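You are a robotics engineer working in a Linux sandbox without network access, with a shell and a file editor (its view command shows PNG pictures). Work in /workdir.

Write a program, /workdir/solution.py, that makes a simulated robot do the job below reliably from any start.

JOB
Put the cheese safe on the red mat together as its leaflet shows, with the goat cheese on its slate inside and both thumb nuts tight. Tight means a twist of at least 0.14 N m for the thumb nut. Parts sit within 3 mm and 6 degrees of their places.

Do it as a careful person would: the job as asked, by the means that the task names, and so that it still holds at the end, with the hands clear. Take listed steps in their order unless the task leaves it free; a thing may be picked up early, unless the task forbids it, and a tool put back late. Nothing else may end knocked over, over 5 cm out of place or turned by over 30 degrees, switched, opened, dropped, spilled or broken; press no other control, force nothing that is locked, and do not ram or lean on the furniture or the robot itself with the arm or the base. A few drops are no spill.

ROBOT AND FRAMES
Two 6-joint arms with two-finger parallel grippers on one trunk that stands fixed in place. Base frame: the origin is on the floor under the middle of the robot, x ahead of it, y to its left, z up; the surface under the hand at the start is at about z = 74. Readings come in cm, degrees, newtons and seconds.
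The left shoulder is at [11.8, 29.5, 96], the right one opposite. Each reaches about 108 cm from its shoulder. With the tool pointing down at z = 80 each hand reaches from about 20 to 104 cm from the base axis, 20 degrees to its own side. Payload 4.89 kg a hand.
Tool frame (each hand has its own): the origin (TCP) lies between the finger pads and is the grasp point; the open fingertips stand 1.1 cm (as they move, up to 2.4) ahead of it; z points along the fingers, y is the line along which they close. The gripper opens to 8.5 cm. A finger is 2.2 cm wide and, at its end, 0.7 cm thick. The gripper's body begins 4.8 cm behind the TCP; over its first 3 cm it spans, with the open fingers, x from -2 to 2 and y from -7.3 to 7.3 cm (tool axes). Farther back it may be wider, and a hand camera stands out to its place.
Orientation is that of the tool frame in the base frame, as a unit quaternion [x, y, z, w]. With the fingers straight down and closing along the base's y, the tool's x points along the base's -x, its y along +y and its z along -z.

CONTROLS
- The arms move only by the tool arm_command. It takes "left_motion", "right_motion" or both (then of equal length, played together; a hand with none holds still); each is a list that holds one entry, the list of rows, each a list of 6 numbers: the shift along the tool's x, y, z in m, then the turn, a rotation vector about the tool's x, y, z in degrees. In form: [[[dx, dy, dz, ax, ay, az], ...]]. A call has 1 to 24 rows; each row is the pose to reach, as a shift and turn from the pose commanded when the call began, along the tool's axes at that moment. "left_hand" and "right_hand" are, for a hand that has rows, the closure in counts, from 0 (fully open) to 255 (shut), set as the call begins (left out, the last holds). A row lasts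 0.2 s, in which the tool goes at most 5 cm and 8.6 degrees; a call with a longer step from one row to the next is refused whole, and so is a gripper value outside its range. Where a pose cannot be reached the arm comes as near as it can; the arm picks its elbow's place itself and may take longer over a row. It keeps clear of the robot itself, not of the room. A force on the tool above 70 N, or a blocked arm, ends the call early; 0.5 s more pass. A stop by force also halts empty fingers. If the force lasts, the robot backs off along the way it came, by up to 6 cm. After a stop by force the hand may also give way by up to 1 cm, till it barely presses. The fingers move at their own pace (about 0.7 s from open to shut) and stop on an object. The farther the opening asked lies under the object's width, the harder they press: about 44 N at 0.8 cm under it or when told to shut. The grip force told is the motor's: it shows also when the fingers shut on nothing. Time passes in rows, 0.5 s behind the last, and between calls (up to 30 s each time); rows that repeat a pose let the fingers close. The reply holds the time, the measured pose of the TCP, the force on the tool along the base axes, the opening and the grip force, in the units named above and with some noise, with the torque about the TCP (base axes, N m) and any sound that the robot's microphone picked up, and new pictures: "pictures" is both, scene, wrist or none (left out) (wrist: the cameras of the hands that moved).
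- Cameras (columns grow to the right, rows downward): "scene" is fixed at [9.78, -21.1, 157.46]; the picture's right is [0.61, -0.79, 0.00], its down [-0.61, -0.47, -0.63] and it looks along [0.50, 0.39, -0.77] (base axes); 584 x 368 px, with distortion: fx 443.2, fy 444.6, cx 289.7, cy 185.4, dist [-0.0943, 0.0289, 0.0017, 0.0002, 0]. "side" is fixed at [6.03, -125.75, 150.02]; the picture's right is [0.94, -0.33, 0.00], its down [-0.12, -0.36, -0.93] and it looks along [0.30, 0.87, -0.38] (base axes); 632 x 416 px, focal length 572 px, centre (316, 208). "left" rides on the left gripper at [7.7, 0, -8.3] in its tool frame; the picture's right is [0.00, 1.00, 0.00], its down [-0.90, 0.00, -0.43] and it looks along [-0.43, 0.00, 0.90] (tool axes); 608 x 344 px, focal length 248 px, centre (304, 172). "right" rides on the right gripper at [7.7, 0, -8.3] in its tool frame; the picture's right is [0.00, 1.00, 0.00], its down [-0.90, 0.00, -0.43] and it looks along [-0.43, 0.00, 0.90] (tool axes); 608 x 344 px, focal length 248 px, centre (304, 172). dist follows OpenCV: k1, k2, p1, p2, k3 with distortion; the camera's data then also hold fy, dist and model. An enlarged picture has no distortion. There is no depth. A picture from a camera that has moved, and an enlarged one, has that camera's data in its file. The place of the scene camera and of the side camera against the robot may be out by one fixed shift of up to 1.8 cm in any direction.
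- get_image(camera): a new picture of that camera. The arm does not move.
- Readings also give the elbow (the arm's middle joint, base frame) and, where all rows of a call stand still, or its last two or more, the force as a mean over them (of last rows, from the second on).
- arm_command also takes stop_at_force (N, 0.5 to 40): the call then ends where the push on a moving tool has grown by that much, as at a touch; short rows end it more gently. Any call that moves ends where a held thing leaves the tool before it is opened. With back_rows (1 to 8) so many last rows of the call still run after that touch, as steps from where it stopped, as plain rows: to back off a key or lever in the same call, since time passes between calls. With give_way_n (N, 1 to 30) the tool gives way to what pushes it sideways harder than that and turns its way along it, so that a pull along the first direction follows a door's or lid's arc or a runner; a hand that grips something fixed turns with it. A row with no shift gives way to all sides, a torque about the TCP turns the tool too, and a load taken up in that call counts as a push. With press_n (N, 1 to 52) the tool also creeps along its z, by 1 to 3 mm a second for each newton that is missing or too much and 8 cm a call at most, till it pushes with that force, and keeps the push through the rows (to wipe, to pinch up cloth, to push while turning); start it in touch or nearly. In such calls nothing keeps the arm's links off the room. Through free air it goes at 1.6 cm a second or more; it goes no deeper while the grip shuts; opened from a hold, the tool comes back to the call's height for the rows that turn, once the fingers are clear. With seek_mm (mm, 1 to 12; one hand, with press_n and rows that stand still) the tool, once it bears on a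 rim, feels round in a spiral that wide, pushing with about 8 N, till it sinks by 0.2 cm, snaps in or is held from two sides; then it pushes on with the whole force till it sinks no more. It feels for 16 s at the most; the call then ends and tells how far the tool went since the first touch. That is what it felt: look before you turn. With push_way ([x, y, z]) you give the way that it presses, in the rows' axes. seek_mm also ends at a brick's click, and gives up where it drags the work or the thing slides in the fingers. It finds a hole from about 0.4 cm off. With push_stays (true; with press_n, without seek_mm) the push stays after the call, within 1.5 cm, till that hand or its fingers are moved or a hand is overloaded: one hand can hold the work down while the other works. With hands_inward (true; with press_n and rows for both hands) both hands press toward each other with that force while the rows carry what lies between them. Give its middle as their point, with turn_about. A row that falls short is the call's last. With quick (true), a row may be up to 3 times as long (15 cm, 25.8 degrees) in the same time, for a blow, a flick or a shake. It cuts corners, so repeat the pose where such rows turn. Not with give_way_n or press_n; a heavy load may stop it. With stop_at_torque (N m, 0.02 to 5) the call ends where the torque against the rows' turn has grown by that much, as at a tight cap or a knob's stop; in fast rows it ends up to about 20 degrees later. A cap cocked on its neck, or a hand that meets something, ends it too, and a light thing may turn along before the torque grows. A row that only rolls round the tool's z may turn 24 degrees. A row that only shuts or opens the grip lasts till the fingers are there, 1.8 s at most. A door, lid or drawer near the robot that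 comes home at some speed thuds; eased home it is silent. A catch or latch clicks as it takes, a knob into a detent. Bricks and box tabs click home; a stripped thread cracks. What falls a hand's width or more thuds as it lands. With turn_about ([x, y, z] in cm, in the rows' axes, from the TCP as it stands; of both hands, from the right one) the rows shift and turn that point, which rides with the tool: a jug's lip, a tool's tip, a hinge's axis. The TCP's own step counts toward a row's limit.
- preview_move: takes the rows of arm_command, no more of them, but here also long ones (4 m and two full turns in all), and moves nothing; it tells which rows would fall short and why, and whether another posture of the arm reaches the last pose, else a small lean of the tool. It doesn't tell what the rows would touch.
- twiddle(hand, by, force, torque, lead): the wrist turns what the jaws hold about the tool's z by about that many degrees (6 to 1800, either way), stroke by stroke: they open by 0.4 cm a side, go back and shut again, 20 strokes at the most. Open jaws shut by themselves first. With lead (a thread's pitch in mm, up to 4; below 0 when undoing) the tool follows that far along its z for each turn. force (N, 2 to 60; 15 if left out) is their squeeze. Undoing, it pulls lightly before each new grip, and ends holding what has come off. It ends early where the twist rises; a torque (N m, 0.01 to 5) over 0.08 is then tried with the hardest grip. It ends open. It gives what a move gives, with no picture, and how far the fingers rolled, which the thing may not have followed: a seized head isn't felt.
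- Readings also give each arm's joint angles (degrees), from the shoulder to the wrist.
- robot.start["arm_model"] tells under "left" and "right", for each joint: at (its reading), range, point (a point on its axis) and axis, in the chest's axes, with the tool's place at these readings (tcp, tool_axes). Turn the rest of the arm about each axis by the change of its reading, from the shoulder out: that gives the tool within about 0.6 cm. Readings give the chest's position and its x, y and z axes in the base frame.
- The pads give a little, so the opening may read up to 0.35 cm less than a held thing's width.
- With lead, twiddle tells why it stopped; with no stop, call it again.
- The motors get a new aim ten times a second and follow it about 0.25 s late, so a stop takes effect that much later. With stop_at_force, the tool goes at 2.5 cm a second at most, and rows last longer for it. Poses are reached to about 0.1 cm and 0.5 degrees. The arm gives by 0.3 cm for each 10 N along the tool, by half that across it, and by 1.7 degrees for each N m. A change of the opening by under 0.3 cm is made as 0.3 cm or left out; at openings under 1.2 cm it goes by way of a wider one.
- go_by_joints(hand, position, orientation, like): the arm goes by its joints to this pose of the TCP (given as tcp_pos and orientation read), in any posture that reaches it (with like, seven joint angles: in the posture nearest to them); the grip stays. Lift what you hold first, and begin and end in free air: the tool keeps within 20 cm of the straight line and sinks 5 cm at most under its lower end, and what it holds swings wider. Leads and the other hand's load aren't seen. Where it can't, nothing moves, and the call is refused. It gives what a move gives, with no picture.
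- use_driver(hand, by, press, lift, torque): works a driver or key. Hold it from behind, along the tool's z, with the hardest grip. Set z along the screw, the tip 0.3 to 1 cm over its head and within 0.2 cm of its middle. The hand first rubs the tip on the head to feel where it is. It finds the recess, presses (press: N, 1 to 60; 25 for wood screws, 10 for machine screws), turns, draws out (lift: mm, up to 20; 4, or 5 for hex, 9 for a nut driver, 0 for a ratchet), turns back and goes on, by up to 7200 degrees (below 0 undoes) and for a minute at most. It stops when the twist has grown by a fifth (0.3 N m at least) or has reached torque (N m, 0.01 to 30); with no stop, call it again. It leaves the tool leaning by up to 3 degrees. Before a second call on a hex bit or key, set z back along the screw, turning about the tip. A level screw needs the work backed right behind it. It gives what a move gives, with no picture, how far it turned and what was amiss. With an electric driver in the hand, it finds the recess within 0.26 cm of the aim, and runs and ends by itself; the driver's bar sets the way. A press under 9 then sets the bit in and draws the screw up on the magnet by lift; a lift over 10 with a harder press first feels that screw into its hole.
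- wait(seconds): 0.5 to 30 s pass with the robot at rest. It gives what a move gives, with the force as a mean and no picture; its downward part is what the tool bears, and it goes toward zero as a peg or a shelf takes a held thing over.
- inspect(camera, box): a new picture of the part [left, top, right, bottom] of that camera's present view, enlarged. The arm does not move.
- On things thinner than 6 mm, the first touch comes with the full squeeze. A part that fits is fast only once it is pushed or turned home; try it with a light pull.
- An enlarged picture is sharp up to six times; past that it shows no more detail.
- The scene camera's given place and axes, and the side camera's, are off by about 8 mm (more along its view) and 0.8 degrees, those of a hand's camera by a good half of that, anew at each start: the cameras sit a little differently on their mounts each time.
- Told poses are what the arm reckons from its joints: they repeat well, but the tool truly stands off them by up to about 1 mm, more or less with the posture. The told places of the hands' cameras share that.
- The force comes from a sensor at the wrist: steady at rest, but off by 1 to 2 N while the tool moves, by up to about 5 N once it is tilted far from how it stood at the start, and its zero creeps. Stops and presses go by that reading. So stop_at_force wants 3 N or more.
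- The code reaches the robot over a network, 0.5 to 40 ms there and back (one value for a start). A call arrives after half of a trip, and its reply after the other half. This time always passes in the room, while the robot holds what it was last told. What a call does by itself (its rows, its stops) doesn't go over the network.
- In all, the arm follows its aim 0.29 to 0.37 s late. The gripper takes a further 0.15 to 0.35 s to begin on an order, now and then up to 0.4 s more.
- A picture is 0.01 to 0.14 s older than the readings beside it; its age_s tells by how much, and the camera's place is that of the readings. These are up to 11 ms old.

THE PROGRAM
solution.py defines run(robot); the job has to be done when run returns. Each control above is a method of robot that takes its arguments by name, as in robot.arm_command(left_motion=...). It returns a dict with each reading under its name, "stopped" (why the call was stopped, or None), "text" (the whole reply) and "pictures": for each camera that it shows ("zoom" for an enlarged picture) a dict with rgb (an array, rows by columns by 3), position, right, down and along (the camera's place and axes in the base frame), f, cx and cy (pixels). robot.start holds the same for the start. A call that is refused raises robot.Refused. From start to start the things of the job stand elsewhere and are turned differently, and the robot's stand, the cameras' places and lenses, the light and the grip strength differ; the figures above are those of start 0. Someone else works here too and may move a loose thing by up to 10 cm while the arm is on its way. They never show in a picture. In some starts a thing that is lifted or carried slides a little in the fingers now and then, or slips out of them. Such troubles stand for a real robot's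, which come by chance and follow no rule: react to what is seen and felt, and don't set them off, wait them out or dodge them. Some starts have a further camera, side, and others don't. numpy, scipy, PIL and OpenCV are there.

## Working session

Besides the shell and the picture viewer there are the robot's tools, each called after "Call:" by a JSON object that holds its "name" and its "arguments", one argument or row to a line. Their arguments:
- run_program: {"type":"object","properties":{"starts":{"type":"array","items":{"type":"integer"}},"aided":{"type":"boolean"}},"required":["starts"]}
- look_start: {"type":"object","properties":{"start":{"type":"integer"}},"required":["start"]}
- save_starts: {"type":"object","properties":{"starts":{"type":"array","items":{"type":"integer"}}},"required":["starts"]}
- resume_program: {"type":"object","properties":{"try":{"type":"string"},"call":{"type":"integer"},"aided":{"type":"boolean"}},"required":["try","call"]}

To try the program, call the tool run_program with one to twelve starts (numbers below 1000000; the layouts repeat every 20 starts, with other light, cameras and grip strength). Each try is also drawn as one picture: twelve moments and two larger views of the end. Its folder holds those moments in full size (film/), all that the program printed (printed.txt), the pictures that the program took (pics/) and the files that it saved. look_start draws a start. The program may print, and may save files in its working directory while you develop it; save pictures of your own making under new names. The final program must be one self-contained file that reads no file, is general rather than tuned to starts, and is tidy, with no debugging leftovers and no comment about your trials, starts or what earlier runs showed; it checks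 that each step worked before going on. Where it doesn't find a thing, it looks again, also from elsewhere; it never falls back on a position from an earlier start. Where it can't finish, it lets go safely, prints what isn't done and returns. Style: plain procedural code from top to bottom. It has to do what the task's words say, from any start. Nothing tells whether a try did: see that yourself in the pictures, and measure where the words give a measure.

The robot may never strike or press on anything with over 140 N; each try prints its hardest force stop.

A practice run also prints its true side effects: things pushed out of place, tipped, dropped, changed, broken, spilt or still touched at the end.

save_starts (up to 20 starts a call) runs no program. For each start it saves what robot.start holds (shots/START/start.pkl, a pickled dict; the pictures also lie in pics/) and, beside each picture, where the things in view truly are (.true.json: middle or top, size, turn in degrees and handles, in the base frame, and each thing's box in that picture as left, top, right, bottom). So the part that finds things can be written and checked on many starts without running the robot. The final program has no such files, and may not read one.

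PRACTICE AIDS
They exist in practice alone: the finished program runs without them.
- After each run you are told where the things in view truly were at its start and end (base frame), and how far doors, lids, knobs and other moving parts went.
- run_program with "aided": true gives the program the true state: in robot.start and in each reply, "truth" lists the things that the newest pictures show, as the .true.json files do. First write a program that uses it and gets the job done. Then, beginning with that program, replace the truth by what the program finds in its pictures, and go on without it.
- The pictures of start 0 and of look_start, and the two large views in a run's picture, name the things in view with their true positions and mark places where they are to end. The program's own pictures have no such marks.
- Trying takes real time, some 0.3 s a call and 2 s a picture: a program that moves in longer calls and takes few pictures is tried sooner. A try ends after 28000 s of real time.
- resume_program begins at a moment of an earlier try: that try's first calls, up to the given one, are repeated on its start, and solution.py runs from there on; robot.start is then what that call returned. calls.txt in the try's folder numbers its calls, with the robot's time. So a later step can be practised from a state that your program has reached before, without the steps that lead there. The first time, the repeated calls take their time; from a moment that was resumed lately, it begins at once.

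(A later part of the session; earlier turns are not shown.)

```bash
cd /workdir; wc -l src/*.py solution.py; cat dev/build.sh; cat src/a_base.py src/b_arm.py
```

```text
  176 src/a_base.py
  121 src/b_arm.py
  168 src/c_see.py
   72 src/d_find.py
   20 src/d_truth.py
  435 src/e_steps.py
   37 src/z_debug.py
 1009 solution.py
 2038 total
cd /workdir; cat src/a_base.py src/b_arm.py src/c_see.py src/d_find.py src/e_steps.py src/z_debug.py > solution.py; python -c "import solution"; python -m pyflakes solution.py 2>/dev/null; date
"""Puts the cheese safe together: slate, cheese, four gauze panels, roof and two thumb nuts.

Lengths are in cm, angles in degrees, and a pose is a 4 x 4 matrix. A part's origin is the middle of its foot.
"""
from contextlib import suppress
from itertools import product
from types import SimpleNamespace

import cv2
import numpy as np
from numpy.linalg import inv, norm
from scipy.spatial.transform import Rotation


class Setback(Exception):
    """A step went wrong in a way that a fresh look and another try may mend."""


# ---------------------------------------------------------------- poses

def shift(x=0.0, y=0.0, z=0.0):
    pose = np.eye(4)
    pose[:3, 3] = x, y, z
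    return pose


def turn(x=0.0, y=0.0, z=0.0):
    pose = np.eye(4)
    pose[:3, :3] = Rotation.from_rotvec([x, y, z], degrees=True).as_matrix()
    return pose


def from_vector(vector):
    return shift(*vector[:3]) @ turn(*vector[3:])


def to_vector(pose):
    return np.r_[pose[:3, 3], Rotation.from_matrix(pose[:3, :3]).as_rotvec(degrees=True)]


def apply(pose, points):
    return np.asarray(points, float) @ pose[:3, :3].T + pose[:3, 3]


def yaw_of(pose):
    return np.degrees(np.arctan2(pose[1, 0] - pose[0, 1], pose[0, 0] + pose[1, 1]))


def wrap(angle, period=360):
    return (angle + period / 2) % period - period / 2


def apart(one, other):
    return norm(one[:2, 3] - other[:2, 3])


def at_height(pose, z):
    return shift(z=z - pose[2, 3]) @ pose


def upright(pose):
    return shift(*pose[:3, 3]) @ turn(z=yaw_of(pose))


# ---------------------------------------------------------------- the robot

TABLE = 74.0
TRAVEL_HEIGHT = 97.5
DOWN = turn(y=180)
CAMERA = shift(7.7, 0, -8.3) @ turn(y=-25.54) @ turn(z=90)
OPEN = 8.5
HAND_BODY = [(-3.0, 3.0, -4.0, 4.0, -20, -7.8), (-3.9, 6.5, -3.0, 3.0, -20, -9.3), (6.3, 10.3, -1.6, 1.6, -20, -7.4)]


def tips_ahead(opening):
    """How far the fingertips stand ahead of the TCP."""
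    return np.interp(opening, [1.1, 2.5, 4.5, 6.5, 8.5], [2.43, 2.39, 2.18, 1.75, 1.1])


def finger_boxes(opening):
    inner, tip = opening / 2, tips_ahead(opening)
    half = [box(-1.25, 1.25, inner - 0.1, inner + 1.3, -2.0, tip + 0.15),
            box(-2.0, 2.0, inner + 0.1, inner + 3.0, -5.0, tip - 3.6),
            box(-2.0, 2.0, inner + 0.1, 7.3, -9.0, -3.5)]
    return np.array(half + [moved_box(turn(z=180), b) for b in half])


# ---------------------------------------------------------------- the parts
# An edge sample is a point, the edge's direction and the extents of the two faces that meet there.

def box(x0, x1, y0, y1, z0, z1):
    return np.array([[x0, y0, z0], [x1, y1, z1]], float)


def slab(half_x, half_y, z0, z1):
    return box(-half_x, half_x, -half_y, half_y, z0, z1)


def moved_box(pose, corners):
    return np.sort(apply(pose, corners), axis=0)


def box_edges(corners, most=16):
    size, samples = corners[1] - corners[0], []
    for axis, end_a, end_b in product(range(3), (0, 1), (0, 1)):
        along, a, b = np.roll(np.diag(size), -axis, axis=0)
        count = int(np.clip(size[axis] / 0.2, 2, most))
        for s in (np.arange(count) + 1) / (count + 1) if size[axis] else ():
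            point = corners[0] + s * along + end_a * a + end_b * b
            samples.append([point, along / size[axis], a * (1 - 2 * end_a), b * (1 - 2 * end_b)])
    return np.array(samples)


def ring_edges(radius, z, count, x=0.0, y=0.0):
    angles = np.linspace(0, 2 * np.pi, count, endpoint=False)
    out = np.c_[np.cos(angles), np.sin(angles), np.zeros(count)]
    return np.stack([radius * out + (x, y, z), np.cross((0, 0, 1), out), 0 * out, 0 * out], axis=1)


def make_part(name, solids, edges, **facts):
    solids, edges = np.array(solids), np.vstack(edges)
    return SimpleNamespace(name=name, solids=solids, edges=edges, top=max(solids.max(axis=(0, 1))[2], facts['face']),
                           **facts)


PLAIN = (0.0, 0.0, -0.4), (0.2, 0.25, 0.85)
RED_MAT = (0.76, 0.15, -1.15), (0.22, 0.28, 0.65)
YELLOW_MAT = (0.18, 0.82, -0.42), (0.17, 0.35, 0.6)
WOOD = (0.18, 0.38, -0.26), (0.1, 0.16, 0.4)
BLUE = (-0.2, -0.16, -0.28), (0.13, 0.13, 0.45)
STONE = (-0.03, -0.07, -0.98), (0.1, 0.1, 0.32)
LABEL = (0.0, 0.05, 0.12), (0.2, 0.2, 0.3)
BRASS = (0.16, 1.05, -0.4), (0.3, 0.75, 1.0)

QUARTERS = (0, 90, 180, 270)
POST = 5.45
POST_TOP = 9.8
STUD_TOP = 11.4
ROOF_PLATE = 0.85
CORNERS = [(POST, POST), (-POST, POST), (-POST, -POST), (POST, -POST)]
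BASE = slab(6.4, 6.4, 0, 1.2)
POSTS = [moved_box(turn(z=quarter), piece) for quarter in QUARTERS for piece in (
    box(4.8, 6.1, 4.8, 6.1, 1.2, POST_TOP), box(4.3, 4.85, 4.3, 4.85, 1.2, POST_TOP),
    box(4.3, 4.8, 5.65, 6.1, 1.2, POST_TOP), box(5.65, 6.1, 4.3, 4.8, 1.2, POST_TOP))]
PINS = [moved_box(shift(x, y), slab(0.33, 0.33, POST_TOP, STUD_TOP)) for x, y in CORNERS]

# Of each part: its top's colour and height (face), the turn after which it repeats (0 if round) and the heights at
# which it may rest (feet); its width between the fingers, their gape before, their squeeze and their tips' height.
FRAME = make_part(
    'frame', [BASE] + POSTS + PINS,
    [box_edges(BASE, 24), box_edges(slab(2.86, 2.86, 1.2, 1.2), 6)] + [box_edges(b, 7) for b in POSTS],
    tint=WOOD, face=1.2, period=90)
SLATE = make_part(
    'slate', [slab(2.8, 2.8, 0.1, 1.3)], [box_edges(slab(2.8, 2.8, 0.1, 1.3), 20)],
    tint=STONE, face=1.3, period=90, feet=(0, 1.0), width=5.6, gape=7.0, squeeze=1.0, tips=0.3)
CHEESE = make_part(
    'cheese', [slab(1.7, 1.7, 0, 2.8)], [ring_edges(radius, 2.8, 36) for radius in (1.85, 2.02, 2.38)],
    tint=LABEL, face=2.8, period=0, feet=(0, 2.1), width=4.75, gape=6.4, squeeze=0.3, tips=0.5)
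PANEL = make_part(
    'panel', [slab(4.75, 0.35, 0.14, 8.36), slab(4.61, 0.21, 0, 8.5)],
    [box_edges(slab(4.75, 0.35, 0.14, 8.36), 20), box_edges(slab(4.61, 0.21, 8.5, 8.5), 6)]
    + [box_edges(box(-3.55, 3.55, y, y, 1.05, 7.45), 4) for y in (-0.35, 0.35)],
    tint=BLUE, face=8.4, period=180, feet=(0.5, 1.2), width=0.7, gape=2.6, squeeze=0.7, tips=6.0)
ROOF = make_part(
    'roof', [slab(6.4, 6.4, 0, ROOF_PLATE), slab(1.3, 1.3, ROOF_PLATE, 3.2)],
    [box_edges(slab(6.4, 6.4, 0, ROOF_PLATE), 24)] + [ring_edges(0.34, ROOF_PLATE, 12, x, y) for x, y in CORNERS],
    tint=BLUE, face=ROOF_PLATE, period=90, feet=(0, POST_TOP, STUD_TOP), width=2.6, gape=4.6, squeeze=1.2, tips=1.25)
NUT = make_part(
    'thumb nut', [slab(0.7, 0.7, 0, 1.4)], [ring_edges(0.9, 1.6, 32), ring_edges(1.08, 1.4, 32)],
    tint=BRASS, face=1.5, period=0, feet=(0, POST_TOP + ROOF_PLATE), width=2.16, gape=3.8, squeeze=1.0, tips=0.35)

# The leaflet's steps, with each part's seat on the frame. The brass studs are on the posts (+, +) and (-, -).
STEPS = ([(SLATE, shift(z=0.8)), (CHEESE, shift(z=2.1))]
         + [(PANEL, turn(z=quarter) @ shift(0, 5.25, 1.2)) for quarter in QUARTERS]
         + [(ROOF, shift(z=POST_TOP))]
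         + [(NUT, shift(x, y, POST_TOP + ROOF_PLATE)) for x, y in CORNERS[::2]])


# ---------------------------------------------------------------- moving an arm

def new_hand(robot, name):
    hand = SimpleNamespace(robot=robot, name=name, side=1 if name == 'left' else -1, drift=np.zeros(3),
                           mount=np.eye(4), lens=robot.start['pictures'][name], table=TABLE, part=None, grip=None,
                           source=None)
    note(hand, robot.start)
    return hand


def note(hand, reply):
    """Takes over the hand's readings."""
    hand.tool = shift(*(reply[hand.name + '_tcp_pos'] + hand.drift))
    hand.tool[:3, :3] = Rotation.from_quat(reply[hand.name + '_orientation']).as_matrix()
    hand.opening = reply[hand.name + '_opening']
    hand.reply = reply
    return reply


def arm_plane(hand, tool):
    """The heading of the plane in which the arm folds at this pose, and the reach that it has to spare."""
    x, y, z = apply(tool, (0, 0, -24.2)) - (6, 42 * hand.side, 96)
    distance = max(np.hypot(x, y), 14)
    heading = np.degrees(np.arctan2(y, x) + hand.side * np.arcsin(13.3 / distance))
    return heading, 81.7 - np.hypot(np.sqrt(distance ** 2 - 13.3 ** 2) - 10, z)


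def spare_reach(hand, tool):
    return arm_plane(hand, tool)[1]


def within_reach(hand, tool):
    toward = np.r_[(6, 42 * hand.side) - tool[:2, 3], 0]
    while spare_reach(hand, tool) < 0.8:
        tool = shift(*(0.25 * toward / norm(toward))) @ tool
    return tool


def wrist_roll(hand, tool):
    return wrap(yaw_of(tool @ DOWN) - arm_plane(hand, tool)[0])


def play(hand, poses, **options):
    rows = [to_vector(inv(hand.tool) @ pose) / (100, 100, 100, 1, 1, 1) for pose in poses]
    reply = note(hand, hand.robot.arm_command(**{hand.name + '_motion': [np.array(rows).tolist()]}, **options))
    if hand.part and hand.opening < hand.part.width - 0.22:
        name, hand.part = hand.part.name, None
        raise Setback(f'the {name} slipped out of the fingers')
    return reply


def line(hand, goal, step):
    """Poses on the straight way to the goal. The wrist never rolls through the end of its range."""
    start = hand.tool
    yaw0, yaw1 = (arm_plane(hand, pose)[0] + wrist_roll(hand, pose) for pose in (start, goal))
    lean = to_vector(inv(turn(z=-yaw0) @ start) @ turn(z=-yaw1) @ goal)[3:]
    way = goal[:3, 3] - start[:3, 3]
    count = int(max(norm(way) / step, (abs(yaw1 - yaw0) + norm(lean)) / 8)) + 1
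    poses = []
    for s in np.arange(1, count + 1) / count:
        poses.append(turn(z=s * (yaw1 - yaw0)) @ start @ turn(*(s * lean)))
        poses[-1][:3, 3] = start[:3, 3] + s * way
    return poses


def move(hand, goal, step=4.0, **options):
    """Moves straight to the goal. Tells whether it got there without being stopped."""
    for _ in range(12):
        poses = line(hand, goal, step)
        last = len(poses) <= 21
        if play(hand, poses + [goal] * 2 if last else poses[:20], **options)['stopped']:
            return False
        if last:
            return norm(hand.tool[:3, 3] - goal[:3, 3]) < 0.6
    return False


def travel(hand, goal):
    """Goes to the goal over the top of everything on the table, and feels its way down."""
    low = goal[2, 3] < TRAVEL_HEIGHT - 0.5
    if apart(hand.tool, goal) > 1.5 or norm(to_vector(inv(hand.tool) @ goal)[3:]) > 10:
        rise(hand)
        if low:
            move(hand, within_reach(hand, at_height(goal, TRAVEL_HEIGHT)))
    if not (move(hand, goal, 0.5, stop_at_force=6.0) if low else move(hand, goal)):
        raise Setback(f'the {hand.name} hand was stopped on its way')


def rise(hand):
    for z, step in ((min(hand.tool[2, 3] + 1.5, 94), 0.5), (94, 2.5), (TRAVEL_HEIGHT, 2.5)):
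        if hand.tool[2, 3] < z - 0.5:
            move(hand, within_reach(hand, at_height(hand.tool, z)), step)


def settle(hand, goal, points, within):
    """Lands on the goal again and again until the points (tool axes) are that near their places, seen from above."""
    for attempt in range(16):
        miss = apply(goal, points) - apply(hand.tool, points)
        if norm(miss[:, :2], axis=1).max() < within * (1 + attempt / 10) and abs(miss[:, 2].mean()) < 0.15:
            return
        angle = 2.4 * attempt
        aside = shift(0.3 * np.cos(angle), 0.3 * np.sin(angle), 0.4) @ goal @ turn(np.sin(angle), np.cos(angle), 1.5)
        play(hand, [aside, aside, goal, goal, goal])


def lower(hand, z, step, force=4.0):
    """Goes straight down to that height, or until it touches. Tells whether it got there."""
    return move(hand, at_height(hand.tool, z), step, stop_at_force=force)


def set_fingers(hand, opening):
    counts = int(np.clip(round((OPEN - opening) * 30), 0, 255))
    play(hand, [hand.tool] * 6, **{hand.name + '_hand': counts})


def park(hand):
    place = shift(38, 48 * hand.side, 106) @ DOWN
    if apart(hand.tool, place) > 1:
        travel(hand, place)
```

```bash
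cd /workdir; cat src/c_see.py src/d_find.py
```

```text
# ---------------------------------------------------------------- measuring in pictures

def look(hand, points=None):
    """A picture of the hand's camera; with points, an enlarged one of the region that they span."""
    if points is None:
        reply = hand.robot.get_image(camera=hand.name)
        picture = reply['pictures'][hand.name]
    else:
        height, width = hand.lens['rgb'].shape[:2]
        spots = project(hand.lens, apply(inv(hand.tool @ CAMERA @ hand.mount), points))
        half = np.clip(np.ptp(spots, axis=0) / 2 + 4, (width / 12, height / 12), (width / 2, height / 2))
        middle = np.clip((spots.min(0) + spots.max(0)) / 2, half, (width, height) - half)
        reply = hand.robot.inspect(camera=hand.name, box=[int(v) for v in (*(middle - half), *(middle + half))])
        picture = reply['pictures']['zoom']
    told = shift(*picture['position'])
    told[:3, :3] = Rotation.from_matrix(np.c_[picture['right'], picture['down'], picture['along']]).as_matrix()
    tool = told @ inv(CAMERA)
    hand.drift += tool[:3, 3] - hand.tool[:3, 3]
    hand.tool = tool
    return SimpleNamespace(lens=picture, told=told, pose=told @ hand.mount, tool=tool,
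                           image=cv2.GaussianBlur(picture['rgb'].astype(np.float32), (0, 0), 0.7),
                           blinds=[(tool, finger_boxes(hand.opening))])


def project(lens, points):
    """Pixels of points that are given in the camera's axes."""
    return lens['f'] * points[..., :2] / np.maximum(points[..., 2:], 0.5) + (lens['cx'], lens['cy'])


def sample(image, spots):
    spots = (spots - 0.5).astype(np.float32)
    return cv2.remap(image, spots[..., 0], spots[..., 1], cv2.INTER_CUBIC, borderMode=cv2.BORDER_REPLICATE)


def in_sight(view, points, blinds=(), margin=3):
    """Which points lie in the picture with none of the blinds, each a pose and its boxes, in front of them."""
    spots = project(view.lens, apply(inv(view.pose), points))
    seen = ((spots > margin) & (spots < np.array(view.image.shape[1::-1]) - margin)).all(axis=1)
    for pose, boxes in [*view.blinds, *blinds]:
        local = apply(inv(pose), points)[:, None]
        ray = apply(inv(pose), view.pose[:3, 3]) - local + 1e-9
        near, far = (boxes[:, 0] + 0.012 - local) / ray, (boxes[:, 1] - 0.012 - local) / ray
        enter, leave = np.minimum(near, far).max(axis=2), np.maximum(near, far).min(axis=2)
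        seen &= ~((leave > np.maximum(enter, 0)) & (enter < 1)).any(axis=1)
    return seen


def visible_edges(view, part, pose, blinds=()):
    """The part's edge points that show clearly, their pixels and normals, and the pixels to a cm there."""
    edges = part.edges[in_sight(view, apply(pose, part.edges[:, 0]), [(pose, part.solids), *blinds])]
    to_camera = inv(view.pose) @ pose
    spots, ahead, beyond_a, beyond_b = (project(view.lens, apply(to_camera, edges[:, 0] + offset))
                                        for offset in (0, 0.01 * edges[:, 1], edges[:, 2], edges[:, 3]))
    normals = (ahead - spots)[:, ::-1] * (1, -1) / (norm(ahead - spots, axis=1, keepdims=True) + 1e-9)
    clear = np.ones(len(edges), bool)
    to_eye = inv(to_camera)[:3, 3] - edges[:, 0]
    for beyond, inward in ((beyond_a, edges[:, 3]), (beyond_b, edges[:, 2])):
        faces_us = (inward * to_eye).sum(axis=1) < 0
        clear &= ~(faces_us & (abs(((beyond - spots) * normals).sum(axis=1)) < 3))
    scale = view.lens['f'] / apply(to_camera, edges[:, 0])[:, 2]
    return edges[clear, 0], spots[clear], normals[clear], scale[clear]


def match_edges(view, part, pose, span, blinds):
    """Pairs each visible edge point with the best edge in the picture within span (cm) across it."""
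    points, spots, normals, scale = visible_edges(view, part, pose, blinds)
    if len(points) < 5:
        return None
    reach = np.maximum(span * scale, 1.5)
    steps = np.arange(-np.ceil(reach.max()) - 2, np.ceil(reach.max()) + 2.1, 0.5)
    across = spots[:, None] + steps[:, None] * normals[:, None]
    profile = sum(sample(view.image, across + k * normals[:, None, ::-1] * (1, -1)) for k in (-1.5, 0, 1.5)) / 3
    slope, steps = norm(profile[:, 2:] - profile[:, :-2], axis=2), steps[2:-2]
    before, here, after = slope[:, :-2], slope[:, 1:-1], slope[:, 2:]
    peaks = here * ((here >= before) & (here > after) & (abs(steps) <= reach[:, None]))
    best = np.arange(len(points)), (peaks * np.exp(-(steps / reach[:, None]) ** 2)).argmax(axis=1)
    bend = np.minimum(before[best] - 2 * here[best] + after[best], -1e-6)
    offset = steps[best[1]] + np.clip(0.25 * (before[best] - after[best]) / bend, -0.5, 0.5)
    return SimpleNamespace(view=view, points=points, spots=spots + offset[:, None] * normals, normals=normals,
                           scale=scale, weight=np.clip((peaks[best] - 3) / 12, 0, 1))


def edge_errors(match, camera, pose):
    spots = project(match.view.lens, apply(inv(camera) @ pose, match.points))
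    return ((spots - match.spots) * match.normals).sum(axis=1) / match.scale


def solve(matches, errors_of, values, slack, span):
    """Robust least squares. The values are expected at zero, give or take their slack."""
    trust = np.concatenate([m.weight * 30 / max(len(m.points), 100) / (0.015 ** 2 + (0.4 / m.scale) ** 2)
                            for m in matches])
    prior = np.diag(1 / np.square(slack))
    errors = errors_of(values)
    slopes = np.array([errors_of(values + 1e-4 * unit) - errors for unit in np.eye(len(values))]).T / 1e-4
    change = np.zeros(len(values))
    for _ in range(6):
        weighted = slopes.T * trust / (1 + ((errors + slopes @ change) / (0.35 * span)) ** 2)
        change = -np.linalg.solve(weighted @ slopes + prior, weighted @ errors + prior @ values)
    return values + change


def fit(views, part, guess, slack, blinds=(), spans=(0.35, 0.2, 0.1, 0.06, 0.06)):
    """Lays the part's edges on those in the pictures. Gives its pose, the share of edges found, and the matches."""
    values = np.zeros(6)
    for span in spans:
        matches = [match_edges(view, part, guess @ from_vector(values), span, blinds) for view in views]
        matches = [match for match in matches if match]
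        if not matches:
            return guess, 0.0, []
        values = solve(matches, lambda v: np.concatenate(
            [edge_errors(m, m.view.pose, guess @ from_vector(v)) for m in matches]), values, slack, span)
    pose = guess @ from_vector(values)
    found = [(m.weight > 0.15) & (abs(edge_errors(m, m.view.pose, pose)) < 0.03 + 0.5 / m.scale) for m in matches]
    return pose, np.concatenate(found).mean(), matches


def edge_field(image, blur):
    """For each pixel, how clearly an edge runs near it, times the cosine and sine of twice its normal's angle."""
    dx, dy = (cv2.Sobel(image, cv2.CV_32F, *order, scale=1 / 8) for order in ((1, 0), (0, 1)))
    field = np.dstack([(dx * dx - dy * dy).sum(axis=2), 2 * (dx * dy).sum(axis=2)])
    return cv2.GaussianBlur(field / ((dx * dx + dy * dy).sum(axis=2, keepdims=True) + 50), (0, 0), blur)


def seek(view, part, guess, radius, swing, blinds=(), step=0.2, axis=2):
    """Tries turns of the guess about one of its axes, with shifts across it. Gives the pose whose edges fit best."""
    pixels = step * view.lens['f'] / max(apply(inv(view.pose), guess[:3, 3])[2], 5)
    field = edge_field(view.image, max(0.5 * pixels, 0.6)) @ (1, 1j)
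    ticks = step * np.arange(-round(radius / step), round(radius / step) + 1)
    offsets = np.insert([pair for pair in product(ticks, ticks) if norm(pair) < radius + 0.01], axis, 0, axis=1)
    stride = np.degrees(1.5 * step / abs(part.edges[:, 0]).max())
    turns = int(swing / stride + 0.5)
    best = -1.0, guess
    for angle in stride * np.arange(-turns, turns + 1):
        pose = guess @ turn(*(angle * np.eye(3)[axis]))
        points, _, normals, _ = visible_edges(view, part, pose, blinds)
        if len(points) < 5:
            continue
        few = slice(None, None, len(points) // 200 + 1)
        spots = project(view.lens, apply(inv(view.pose) @ pose, points[few] + offsets[:, None])).astype(int)
        seen = field[spots[..., 1].clip(0, field.shape[0] - 1), spots[..., 0].clip(0, field.shape[1] - 1)]
        scores = (seen * (normals[few, 0] - 1j * normals[few, 1]) ** 2).real.mean(axis=1)
        if scores.max() > best[0]:
            best = scores.max(), pose @ shift(*offsets[scores.argmax()])
    return best[1]


def locate(views, part, guess, radius, swing, slack, blinds=(), axis=2):
    """Measures a part that is near the guess. Gives its pose and the share of its edges found."""
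    slack = slack if part.period else (*slack[:5], 0.01)
    swing = swing if part.period or axis != 2 else 0
    starts = guess, seek(views[0], part, guess, radius, swing, blinds, 0.1, axis)
    results = [fit(views, part, start, slack, blinds, (0.2, 0.1, 0.06, 0.06)) for start in starts]
    pose, share, matches = max(results, key=lambda result: result[1])
    return pose, share if sum(len(match.points) for match in matches) > 24 else 0.0


def outline(part, pose, margin=0.0):
    """The corners of a box round the part."""
    low, high = part.edges[:, 0].min(axis=0) - margin, part.edges[:, 0].max(axis=0) + margin
    return apply(pose, list(product(*zip(low, high))))


def eye_pose(target, distance, yaw, slant):
    """The tool's pose from which the camera looks at the target, slanting away from straight down."""
    camera = shift(*target) @ turn(z=yaw) @ turn(y=-slant) @ DOWN @ shift(z=-distance) @ turn(z=90)
    return camera @ inv(CAMERA)


# ---------------------------------------------------------------- finding things on the table

CELL = 0.25
PLAN = np.stack(np.meshgrid(np.arange(22, 100, CELL), np.arange(-62, 52, CELL), indexing='ij'), axis=-1)


def likeness(view, tint):
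    """How well each pixel agrees with a tint: redness, yellowness and brightness against the table's white."""
    pixels = view.image[::4, ::4].reshape(-1, 3)
    low, high = np.percentile(pixels.min(axis=1), (75, 95))
    white = np.median(pixels[(pixels.min(axis=1) >= low) & (pixels.min(axis=1) <= high)], axis=0)
    red, green, blue = np.log(np.maximum(view.image, 3) / white).transpose(2, 0, 1)
    return np.float32(np.exp(-0.5 * norm((np.dstack([red - green, green - blue, green]) - tint[0]) / tint[1], axis=2) ** 4))


def uncovered(view, blinds=(), margin=0.0):
    """Marks the pixels that none of the blinds covers."""
    mask = np.pad(np.ones(np.subtract(view.image.shape[:2], 4), np.float32), 2)
    for pose, boxes in [*view.blinds, *blinds]:
        for low, high in boxes:
            corners = apply(inv(view.pose) @ pose, list(product(*zip(low - margin, high + margin))))
            cv2.fillConvexPoly(mask, cv2.convexHull(project(view.lens, corners).astype(np.int32)), 0)
    return mask


def from_above(view, image, z, stride=1):
    """Lays the picture on the plan of the table, as if all that it shows were at the height z."""
    plan = PLAN[::stride, ::stride]
    return sample(image, project(view.lens, apply(inv(view.pose), np.dstack([plan, np.full(plan.shape[:2], z)]))))


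def likely_places(views, part, foot, blinds=()):
    """Where the part may stand, by the outline and colour of its top. Gives scores and poses, the best first."""
    total, weight = 0, 0.7
    for view in views:
        image, colour, seen = (from_above(view, layer, foot + part.face) for layer in (
            view.image, likeness(view, part.tint), uncovered(view, blinds, 0.3)))
        total += seen[..., None] * np.dstack([edge_field(image, 0.8), colour])
        weight += seen[..., None]
    rim = part.edges[(abs(part.edges[:, 0, 2] - part.face) < 0.15) & (part.edges[:, 1, 2] == 0)]
    reach = norm(rim[:, 0, :2], axis=1).max()
    half, yaws, scores = int(reach / CELL) + 2, np.arange(0, part.period or 1, np.degrees(0.3 / reach)), []
    for yaw in yaws:
        points, along = (apply(turn(z=yaw), rim[:, k])[:, :2] for k in (0, 1))
        kernels = np.zeros((3, 2 * half + 1, 2 * half + 1), np.float32)
        values = along[:, 0] ** 2 - along[:, 1] ** 2, -2 * along[:, 0] * along[:, 1], 1
        for kernel, value, size in zip(kernels, values, (1, 1, 0.7)):
            np.add.at(kernel, tuple(np.rint(size * points / CELL).astype(int).T + half), value / np.float32(len(rim)))
        straight, slanted, colour = (cv2.filter2D(layer, -1, kernel)
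                                     for layer, kernel in zip(cv2.split(total / weight), kernels))
        scores.append((straight + slanted) * colour)
    best = np.max(scores, axis=0)
    peaks = zip(*np.nonzero((best == cv2.dilate(best, np.ones((13, 13)))) & (best > 0.03)))
    return sorted(((best[at], shift(*PLAN[at], foot) @ turn(z=yaws[np.argmax([s[at] for s in scores])]))
                   for at in peaks), key=lambda place: -place[0])


def clutter(views):
    """Points on the top of the other things on the table: of the space in which every view sees a strange colour."""
    masks = []
    for view in views:
        usual = np.max([likeness(view, tint) for tint in (PLAIN, RED_MAT, YELLOW_MAT, WOOD, BLUE)], axis=0)
        strange = cv2.dilate(cv2.erode(np.float32(usual < 0.5), np.ones((5, 5))), np.ones((7, 7)))
        masks.append(np.dstack([strange, 1 - strange]) * uncovered(view)[..., None])
    solid, top = True, TABLE
    for z in TABLE + np.arange(1, 16):
        strange, usual = cv2.split(sum(from_above(view, mask, z, 2) for view, mask in zip(views, masks)))
        solid = solid & (strange > 0.5) & (usual < 0.5)
        top = top + solid
    return np.dstack([PLAN[::2, ::2], top])[top > TABLE + 1]
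```

```bash
cd /workdir; cat src/e_steps.py | head -420
```

```text
# ---------------------------------------------------------------- surveying

def frame_model(job):
    """The part by which the frame is best seen, and its place on the frame."""
    return next(((part, seat) for part, seat in job.done if part is ROOF), (FRAME, np.eye(4)))


def built(job, but=None):
    """The frame and what is on it, as blinds."""
    return [(job.frame @ seat, part.solids) for part, seat in [(FRAME, np.eye(4)), *job.done] if part is not but]


def photograph_table(job):
    """Pictures of the whole table from both hands, each time from other places."""
    sway, views = (0, 0, 1, -1)[job.surveys % 4], []
    job.surveys += 1
    for hand in job.hands:
        park(hand)
    for hand in job.hands:
        for x in (50, 66, 82):
            target = x - 5 * abs(sway), (17 + 7 * sway) * hand.side - 3, TABLE
            travel(hand, within_reach(hand, eye_pose(target, 41, 20 * sway, 12)))
            views.append(look(hand))
        park(hand)
    return views


def follow_frame(job, views):
    """Takes note of it if the frame has been moved."""
    model, seat = frame_model(job)
    blinds = built(job, model) if model is FRAME else ()
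    for _, pose in likely_places(views, model, TABLE + seat[2, 3], blinds):
        if apart(pose, job.frame) < 12:
            turned = wrap(yaw_of(pose) - yaw_of(job.frame), 90)
            if apart(pose, job.frame) > 0.5 or abs(turned) > 2.5:
                job.frame = shift(*pose[:2, 3], TABLE) @ turn(z=yaw_of(job.frame) + turned)
            return


def loose_places(job, views, part):
    """Where loose parts of this kind seem to be, on the table or on the frame, the likeliest first."""
    places, taken = [], [job.frame @ seat for other, seat in job.done if other is part]
    for foot in part.feet:
        for score, pose in likely_places(views, part, TABLE + foot, built(job)):
            if (abs((inv(job.frame) @ pose)[:2, 3]).max() < 6.4) == (foot > 0.5):
                places.append((score * 0.7 ** sum(apart(pose, miss) < 1.5 for miss in job.misses), pose))
    found = []
    for score, pose in sorted(places, key=lambda place: -place[0]):
        if score > 0.08 and all(apart(pose, other) > 2 for other in taken + found):
            found.append(pose)
    return found


def survey(job):
    """Finds the frame, the parts that are still loose, and whatever else stands on the table."""
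    views = photograph_table(job)
    follow_frame(job, views)
    job.clutter, job.loose = clutter(views), []
    for part in (SLATE, CHEESE, PANEL, ROOF, NUT):
        count = sum(other is part for other, _ in STEPS[len(job.done):])
        job.loose += [(part, pose) for pose in (loose_places(job, views, part)[:count] if count else ())]


# ---------------------------------------------------------------- the frame and the cameras

def calibrate(job, hand):
    """Finds how the hand's camera sits on its mount, by looking at the frame from all round. Gives the views."""
    matches, heading = [], arm_plane(hand, job.frame @ DOWN)[0]
    for index, roll in enumerate(np.linspace(-140, 140, 7)):
        distance, slant = ((25, 25.5), (33, 12))[index % 2]
        tool = within_reach(hand, eye_pose(job.frame[:3, 3] + (0, 0, 6), distance, heading + roll, slant))
        (move if index else travel)(hand, tool)
        view = look(hand, outline(FRAME, job.frame, 1.5))
        starts = [seek(view, FRAME, shift(z=z) @ job.frame, 2.5, 6, step=0.25) for z in (-1.2, -0.4, 0.4, 1.2)]
        _, share, found = max((fit([view], FRAME, start, (1, 1, 1, 0.5, 0.5, 8)) for start in starts),
                              key=lambda result: result[1])
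        matches += found if share > 0.7 else []
        if index > len(matches) + 1:
            raise Setback('the frame is not where it seemed to be')
    values, guess = np.zeros(12), at_height(job.frame, TABLE)
    for span in (1, 0.3, 0.1, 0.06):
        values = solve(matches, lambda v: np.concatenate(
            [edge_errors(m, m.view.told @ from_vector(v[6:]), guess @ from_vector(v[:6])) for m in matches]),
            values, (2, 2, 0.05, 0.1, 0.1, 10) + (0.5,) * 6, span)
    job.frame, hand.mount = guess @ from_vector(values[:6]), from_vector(values[6:])
    hand.table = job.frame[2, 3]
    for match in matches:
        match.view.pose = match.view.told @ hand.mount
    park(hand)
    return [match.view for match in matches]


def turn_to_studs(job, views):
    """Turns the frame's axes to suit STEPS: brass studs on the first diagonal, and the dowel (-, +) the far one."""
    yellowness = np.zeros(4)
    for view, (index, (x, y)) in product(views, enumerate(CORNERS)):
        pin = apply(inv(view.pose) @ job.frame, [[(x, y, z) for z in np.linspace(10.3, 11.3, 6)]])
        _, green, blue = sample(view.image, project(view.lens, pin))[0].T + 10
        yellowness[index] += np.median(np.log(green / blue))
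    first = int(yellowness[1::2].sum() > yellowness[::2].sum())
    job.frame = max((job.frame @ turn(z=quarter) for quarter in QUARTERS[first::2]),
                    key=lambda pose: apply(pose, (-POST, POST, 0))[0])
    print('studs', yellowness / len(views), to_vector(job.frame))


def find_frame(job):
    places = likely_places(photograph_table(job), FRAME, TABLE)
    if not places:
        raise Setback('the frame is not to be seen')
    job.frame = max(places, key=lambda place: place[0] * 0.5 ** sum(apart(place[1], m) < 2 for m in job.misses))[1]
    job.misses.append(job.frame)
    for hand in job.hands:
        views = calibrate(job, hand)
    job.misses.clear()
    turn_to_studs(job, views)


def measure_frame(job, hand, views):
    """Renews the frame's pose as this hand sees it. Tells whether the frame was recognised."""
    model, seat = frame_model(job)
    blinds = built(job, model) + ([(views[0].tool @ hand.grip, hand.part.solids)] if hand.part else [])
    pose, share = locate(views, model, at_height(upright(job.frame), hand.table) @ seat, 0.8, 3,
                         (1, 1, 0.03, 0.06, 0.06, 8), blinds)
    if share > 0.58:
        job.frame = pose @ inv(seat)
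    return share > 0.58


# ---------------------------------------------------------------- gripping

def grip_of(part, yaw):
    """The tool's pose on the part."""
    return shift(z=part.tips + tips_ahead(part.width)) @ turn(z=yaw) @ DOWN


def top_points(blinds):
    return np.vstack([apply(pose, list(product(*(np.linspace(a, b, int((b - a) / 0.5) + 2)
                                                 for a, b in zip(low[:2], high[:2])), high[2:])))
                      for pose, boxes in blinds for low, high in boxes])


def clearance(tool, opening, obstacles):
    """The least gap between the hand and the tops of the obstacles; below zero if it would come down on them."""
    boxes = np.vstack([finger_boxes(opening), [box(*limits) for limits in HAND_BODY]])
    points = apply(inv(tool), obstacles[norm(obstacles[:, :2] - tool[:2, 3], axis=1) < 16])[:, None]
    beside = np.maximum(boxes[:, 0, :2] - points[..., :2], points[..., :2] - boxes[:, 1, :2]).max(axis=2)
    return np.maximum(beside, points[..., 2] - boxes[:, 1, 2]).min(initial=3.0)


def choose_grip(job, hand, part, pose, others):
    """The turn of the hand that keeps it clearest of other things and lets its camera see the part."""
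    beyond = norm(job.clutter[:, :2] - pose[:2, 3], axis=1) > part.width / 2 + 0.8
    obstacles = np.vstack([job.clutter[beyond], top_points(others)])

    def merit(yaw):
        tool = pose @ grip_of(part, yaw)
        view = SimpleNamespace(lens=hand.lens, image=hand.lens['rgb'], pose=shift(z=4) @ tool @ CAMERA, blinds=others)
        tried = sum(apart(tool, miss) < 1.5 and abs(wrap(yaw_of(tool @ inv(miss)))) < 25 for miss in job.misses)
        return (min(clearance(tool, part.gape, obstacles), 2.0) + in_sight(view, apply(pose, part.edges[:, 0])).mean()
                - 0.6 * abs(wrist_roll(hand, tool) / 150) ** 3 - 1.5 * tried)

    yaw = max((yaw for yaw in range(0, 360, part.period or 10)
               if abs(wrist_roll(hand, pose @ grip_of(part, yaw))) < 160), key=merit)
    print('grip', part.name, hand.name, to_vector(pose)[[0, 1, 2, 5]], 'roll', round(wrist_roll(hand, pose @ grip_of(part, yaw))),
          'clear', round(clearance(pose @ grip_of(part, yaw), part.gape, obstacles), 2))
    return yaw


def choose_hand(job, *places):
    """The hand that reaches these places best. The other one makes way."""
    hand = max(job.hands, key=lambda h: min(spare_reach(h, at_height(p @ DOWN, TRAVEL_HEIGHT)) for p in places))
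    for other in job.hands:
        if other is not hand:
            park(other)
    return hand


def reach_for(job, hand, part, pose, height_slack=0.08):
    """Brings the open fingers down round the part, measuring it on the way. Gives its pose."""
    others = built(job) + [(place, other.solids) for other, place in job.loose]
    others = [(place, boxes) for place, boxes in others if boxes is not part.solids or apart(place, pose) > 1]
    yaw = choose_grip(job, hand, part, pose, others)
    job.misses.append(pose @ grip_of(part, yaw))
    pose = shift(z=hand.table - TABLE) @ pose
    set_fingers(hand, part.gape)
    for height in (min(12.0, 95 - (pose @ grip_of(part, 0))[2, 3]), part.top - part.tips + 1.0):
        travel(hand, within_reach(hand, shift(z=height) @ pose @ grip_of(part, yaw)))
        pose, share = locate([look(hand, outline(part, pose, 1.5))], part, pose, 1.2, 6,
                             (1, 1, height_slack, 1, 1, 8), others)
        pose = upright(pose)
        if share < 0.6:
            raise Setback(f'the {part.name} is not where it seemed to be')
    goal = pose @ grip_of(part, yaw)
    settle(hand, shift(z=height) @ goal, [(1, 0, 2), (-1, 0, 2)], 0.06)
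    if not lower(hand, goal[2, 3], 0.4) and hand.tool[2, 3] > goal[2, 3] + 0.25:
        raise Setback(f'the hand met something on its way down to the {part.name}')
    job.misses.pop()
    return pose


def close_on(hand, part, squeeze):
    set_fingers(hand, part.width - squeeze)
    if abs(hand.opening - part.width) > 0.2:
        set_fingers(hand, part.gape)
        raise Setback(f'the fingers did not close on the {part.name}')


def pick(job, hand, part, pose):
    reach_for(job, hand, part, pose)
    close_on(hand, part, part.squeeze)
    hand.part, hand.grip, hand.source = part, inv(grip_of(part, 0)), hand.tool
    rise(hand)


def measure_grip(job, hand, views):
    """Renews the part's pose in the fingers, where it may have slid or swung. Tells whether it was recognised."""
    tool = views[0].tool
    pose, share = locate(views, hand.part, tool @ hand.grip, 1.8, 8, (0.4, 0.04, 0.3, 0.3, 4, 0.3), built(job), 1)
    if share > 0.6:
        hand.grip = inv(tool) @ pose
    print('in hand', to_vector(grip_of(hand.part, 0) @ inv(tool) @ pose), round(share, 2))
    return share > 0.6


def release(hand):
    part, hand.part = hand.part, None
    set_fingers(hand, part.gape)


def put_back(hand):
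    """Sets what the hand holds down where it was picked up."""
    goal = hand.source @ inv(grip_of(hand.part, 0)) @ inv(hand.grip)
    travel(hand, shift(z=4) @ goal)
    lower(hand, goal[2, 3] - 0.3, 0.2)
    release(hand)
    rise(hand)


# ---------------------------------------------------------------- putting parts on the frame

def over_seat(job, hand, seat, height):
    """The tool's pose that holds the part at this height over its seat."""
    return job.frame @ shift(z=height) @ seat @ inv(hand.grip)


def height_over(job, hand, seat):
    return (inv(job.frame @ seat) @ hand.tool @ hand.grip)[2, 3]


def take_sight(job, hand, seat, closeup):
    """Measures the part in the fingers and the frame. The close-up spans the given points about the seat."""
    views = [look(hand), look(hand, apply(job.frame @ seat, closeup))]
    if not measure_grip(job, hand, views):
        raise Setback(f'the {hand.part.name} is askew in the fingers')
    if not measure_frame(job, hand, views):
        raise Setback('the frame is not where it was')


def line_up(job, hand, seat, height, within):
    goal, points = over_seat(job, hand, seat, height), outline(hand.part, hand.grip)[::2]
    move(hand, goal, 1.0)
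    settle(hand, goal, points if hand.part.period else hand.grip[None, :3, 3], within)


def lower_to(job, hand, seat, height, step, force=4.0):
    arrived = lower(hand, hand.tool[2, 3] - height_over(job, hand, seat) + height, step, force)
    print('lowered', arrived, to_vector(inv(job.frame @ seat) @ hand.tool @ hand.grip))
    return arrived


def is_home(job, hand, seat, limit):
    """Whether the part is down on its seat. It may be lower than reckoned, if it has slid."""
    if height_over(job, hand, seat) > limit:
        measure_grip(job, hand, [look(hand)])
    return height_over(job, hand, seat) < limit


def put_inside(job, hand, seat):
    """Lowers the slate or the cheese between the posts."""
    travel(hand, over_seat(job, hand, seat, 13.3 - seat[2, 3]))
    take_sight(job, hand, seat, outline(FRAME, inv(seat)))
    travel(hand, over_seat(job, hand, seat, 2.0))
    take_sight(job, hand, seat, [(-6.5, -4, 0), (-6.5, 4, 0), (2, 0, 4)])
    line_up(job, hand, seat, 1.0, 0.04)
    lower_to(job, hand, seat, -0.3, 0.08)
    return is_home(job, hand, seat, 0.33)


def put_panel(job, hand, seat):
    travel(hand, within_reach(hand, over_seat(job, hand, seat, 11.5)))
    take_sight(job, hand, seat, [(-6.5, -1.5, 8.6), (-6.5, 1.5, 8.6), (-3, 0, 17.8)])
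    line_up(job, hand, seat, 10.0, 0.04)
    if lower_to(job, hand, seat, 9.1, 0.3) and lower_to(job, hand, seat, 7.9, 0.1):
        if lower_to(job, hand, seat, 0.5, 0.4, 8):
            lower_to(job, hand, seat, -0.3, 0.08)
    return is_home(job, hand, seat, 2.0)


def put_roof(job, hand, seat):
    travel(hand, over_seat(job, hand, seat, 3.5) @ shift(x=-3.3))
    take_sight(job, hand, seat, [(-6.8, -7, 0), (-6.8, 7, 0), (-1.5, -6.8, 4.4), (-1.5, 6.8, 4.4)])
    move(hand, over_seat(job, hand, seat, 3.3), 1.0)
    line_up(job, hand, seat, 2.2, 0.04)
    lower_to(job, hand, seat, -0.3, 0.1)
    return is_home(job, hand, seat, 0.5)


def put_nut(job, hand, seat):
    travel(hand, within_reach(hand, over_seat(job, hand, seat, 4.0)))
    take_sight(job, hand, seat, [(-1.5, -1.5, 0), (-1.5, 1.5, 0), (1.5, 0, 5.6)])
    line_up(job, hand, seat, 1.5, 0.03)
    lower_to(job, hand, seat, -0.3, 0.08)
    return is_home(job, hand, seat, 0.85)


def sits(job, hand, part, seat, highest):
    """Whether the part is on its seat, no higher than that. In doubt it looks from a second side."""
    rise(hand)
    for slant, yaw in ((25, 0), (20, 50)):
        place = job.frame @ seat
        travel(hand, within_reach(hand, eye_pose(place[:3, 3] + (0, 0, part.top), 106 - place[2, 3] - part.top,
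                                                 yaw_of(hand.tool @ DOWN) + yaw, slant)))
        views = [look(hand), look(hand, outline(part, place, 2.0))]
        if measure_frame(job, hand, views):
            pose, share = locate(views[::-1], part, job.frame @ seat @ shift(z=highest - 0.2), 0.5, 3,
                                 (0.3, 0.3, 0.3, 2, 2, 3), built(job))
            off = to_vector(inv(job.frame @ seat) @ pose)
            print('sits', part.name, off, round(share, 2))
            if share > 0.6 and norm(off[:2]) < 0.22 and -0.2 < off[2] < highest and norm(off[3:]) < 3:
                return True
    return False


def install(job, part, seat):
    """Fetches a part, puts it on its seat and sees that it sits."""
    index = next((index for index, (other, _) in enumerate(job.loose) if other is part), None)
    if index is None:
        raise Setback(f'no {part.name} is to be seen')
    _, pose = job.loose.pop(index)
    hand = choose_hand(job, pose, job.frame @ seat)
    pick(job, hand, part, pose)
    seat = min((seat @ turn(z=yaw) for yaw in range(0, 360, part.period or 90)),
               key=lambda turned: abs(wrist_roll(hand, job.frame @ turned @ inv(hand.grip))))
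    put = {PANEL.name: put_panel, ROOF.name: put_roof, NUT.name: put_nut}.get(part.name, put_inside)
    if not any(put(job, hand, seat) for _ in range(5)):
        raise Setback(f'the {part.name} does not go into its place')
    release(hand)
    if not sits(job, hand, part, seat, 0.8 if part is NUT else 0.2):
        raise Setback(f'the {part.name} does not sit in its place')
    job.done.append((part, seat))


# ---------------------------------------------------------------- tightening

TWIST = 0.2


def twist_of(hand):
    return hand.reply[hand.name + '_ft_torque'][2]


def tighten(job, seat):
    """Runs a nut down its stud with light strokes, then turns it tight with a hard grip."""
    hand = choose_hand(job, job.frame @ seat)
    reach_for(job, hand, NUT, at_height(job.frame, TABLE) @ seat @ shift(z=0.4), 0.3)
    for _ in range(5):
        reply = note(hand, hand.robot.twiddle(hand=hand.name, by=1800, force=15, torque=0.06, lead=1.0))
        print('twiddle', reply['stopped'], reply['fingers rolled'], reply['strokes'], to_vector(hand.tool @ DOWN), hand.opening, twist_of(hand))
        if reply['stopped']:
            break
    set_fingers(hand, NUT.gape)
    move(hand, turn_in_place(hand.tool, 40 - wrist_roll(hand, hand.tool)))
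    zero = twist_of(hand)
    close_on(hand, NUT, NUT.width)
    print('zero', zero, twist_of(hand), hand.reply[hand.name + '_contact_force'])
    for _ in range(40):
        if abs(twist_of(hand) - zero) > TWIST:
            break
        play(hand, [hand.tool @ turn(z=angle) for angle in (1, 2, 3, 3, 3)])
        print('twist', round(yaw_of(hand.tool @ DOWN), 1), twist_of(hand) - zero, hand.reply[hand.name + '_contact_force'], hand.opening)
    tight = abs(twist_of(hand) - zero) > TWIST
    set_fingers(hand, NUT.gape)
    if not sits(job, hand, NUT, seat, 0.2) or not tight:
        raise Setback('a thumb nut is not tight')


def turn_in_place(pose, yaw):
    return shift(*pose[:3, 3]) @ turn(z=yaw) @ shift(*-pose[:3, 3]) @ pose


# ---------------------------------------------------------------- the job

def free_hands(job):
    for hand in job.hands:
        with suppress(Setback):
            if hand.part:
                put_back(hand)
        if hand.part:
            release(hand)
        with suppress(Setback):
            park(hand)


def persist(job, step, *arguments):
    """Does a step. After a setback it frees the hands, surveys the table again and starts the step over."""
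    for attempt in range(8):
        try:
            if attempt and job.loose is not None:
                survey(job)
            return step(job, *arguments)
        except Setback as setback:
            print('Setback:', setback)
            free_hands(job)
    raise Setback('eight tries at one step failed')


def run(robot):
    job = SimpleNamespace(hands=[new_hand(robot, name) for name in ('left', 'right')], frame=None, loose=None,
```

```bash
cd /workdir; cat src/e_steps.py | tail -n +421; cat src/z_debug.py
```

```text
                          clutter=None, done=[], misses=[], surveys=0)
    tight = 0
    try:
        persist(job, find_frame)
        persist(job, survey)
        for part, seat in STEPS:
            persist(job, install, part, seat)
            if part is NUT:
                persist(job, tighten, seat)
                tight += 1
        print('The cheese safe is together and both thumb nuts are tight.')
    except (Setback, robot.Refused) as reason:
        missing = ', '.join(part.name for part, _ in STEPS[len(job.done):]) or 'none'
        print(f'Not finished ({reason}). Parts not in place: {missing}. Thumb nuts not tight: {2 - tight}.')
    free_hands(job)

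np.set_printoptions(precision=2,suppress=True,linewidth=200)
import pickle as _pk
_locate=locate; _n=[0]; _now=[0]; _fit=fit; _last=[]
def fit(*a,**k):
    r=_fit(*a,**k); _last.append(r); del _last[:-2]; return r
def locate(views,part,guess,*a,**k):
    pose,share=_locate(views,part,guess,*a,**k)
    ms=max(_last,key=lambda r:r[1])[2]; ims=[]
    for v in views:
        im=v.lens['rgb'][:,:,::-1].copy()
        for m in ms:
            if m.view is not v: continue
            u=project(m.view.lens,apply(inv(m.view.pose)@pose,m.points)); e=edge_errors(m,m.view.pose,pose)
            ok=(m.weight>0.15)&(abs(e)<0.03+0.5/m.scale)
            for p,o in zip(u,ok): cv2.circle(im,(int((p[0]-.5)*16),int((p[1]-.5)*16)),14,(0,255,0) if o else (255,0,255),-1,cv2.LINE_AA,4)
        ims.append(cv2.resize(im,(608,344)))
    _n[0]+=1
    cv2.imwrite(f'fit{_n[0]:03d}_{part.name[:5]}.jpg',np.hstack(ims[:2]),[cv2.IMWRITE_JPEG_QUALITY,88])
    if share<0.72: _pk.dump(([{k:x for k,x in vars(v).items() if k!='image'} for v in views],part.name,guess,a,k),open(f'fit{_n[0]:03d}.pkl','wb'))
    print(f'  [{_n[0]:03d} t={_now[0]:.0f} {part.name} {share:.2f}/{min(r[1] for r in _last):.2f} n={sum(len(m.points) for m in ms)} {to_vector(pose)}]')
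    return pose,share
_note=note
def note(hand,r):
    _now[0]=r['time']
    if r.get('heard'): print('SOUND',r['time'],r['heard'])
    if r.get('stopped') and 'as much as was asked' not in r['stopped']: print('STOP',r['time'],r['stopped'][:150],r[hand.name+'_tcp_pos'])
    return _note(hand,r)
_photo=photograph_table
def photograph_table(job):
    vs=_photo(job)
    cv2.imwrite(f'survey{job.surveys}.jpg',np.vstack([np.hstack([vs[i].lens['rgb'],vs[i+3].lens['rgb']]) for i in (2,1,0)])[:,:,::-1])
    _pk.dump(([{k:x for k,x in vars(v).items() if k!='image'} for v in vs],job.frame,len(job.done)),open(f'survey{job.surveys}.pkl','wb'))
    return vs
_survey=survey
def survey(job):
    _survey(job); print('SURVEY',job.surveys,to_vector(job.frame)[[0,1,5]],[(p.name,to_vector(q)[[0,1,2,5]].round(1).tolist()) for p,q in job.loose])
```

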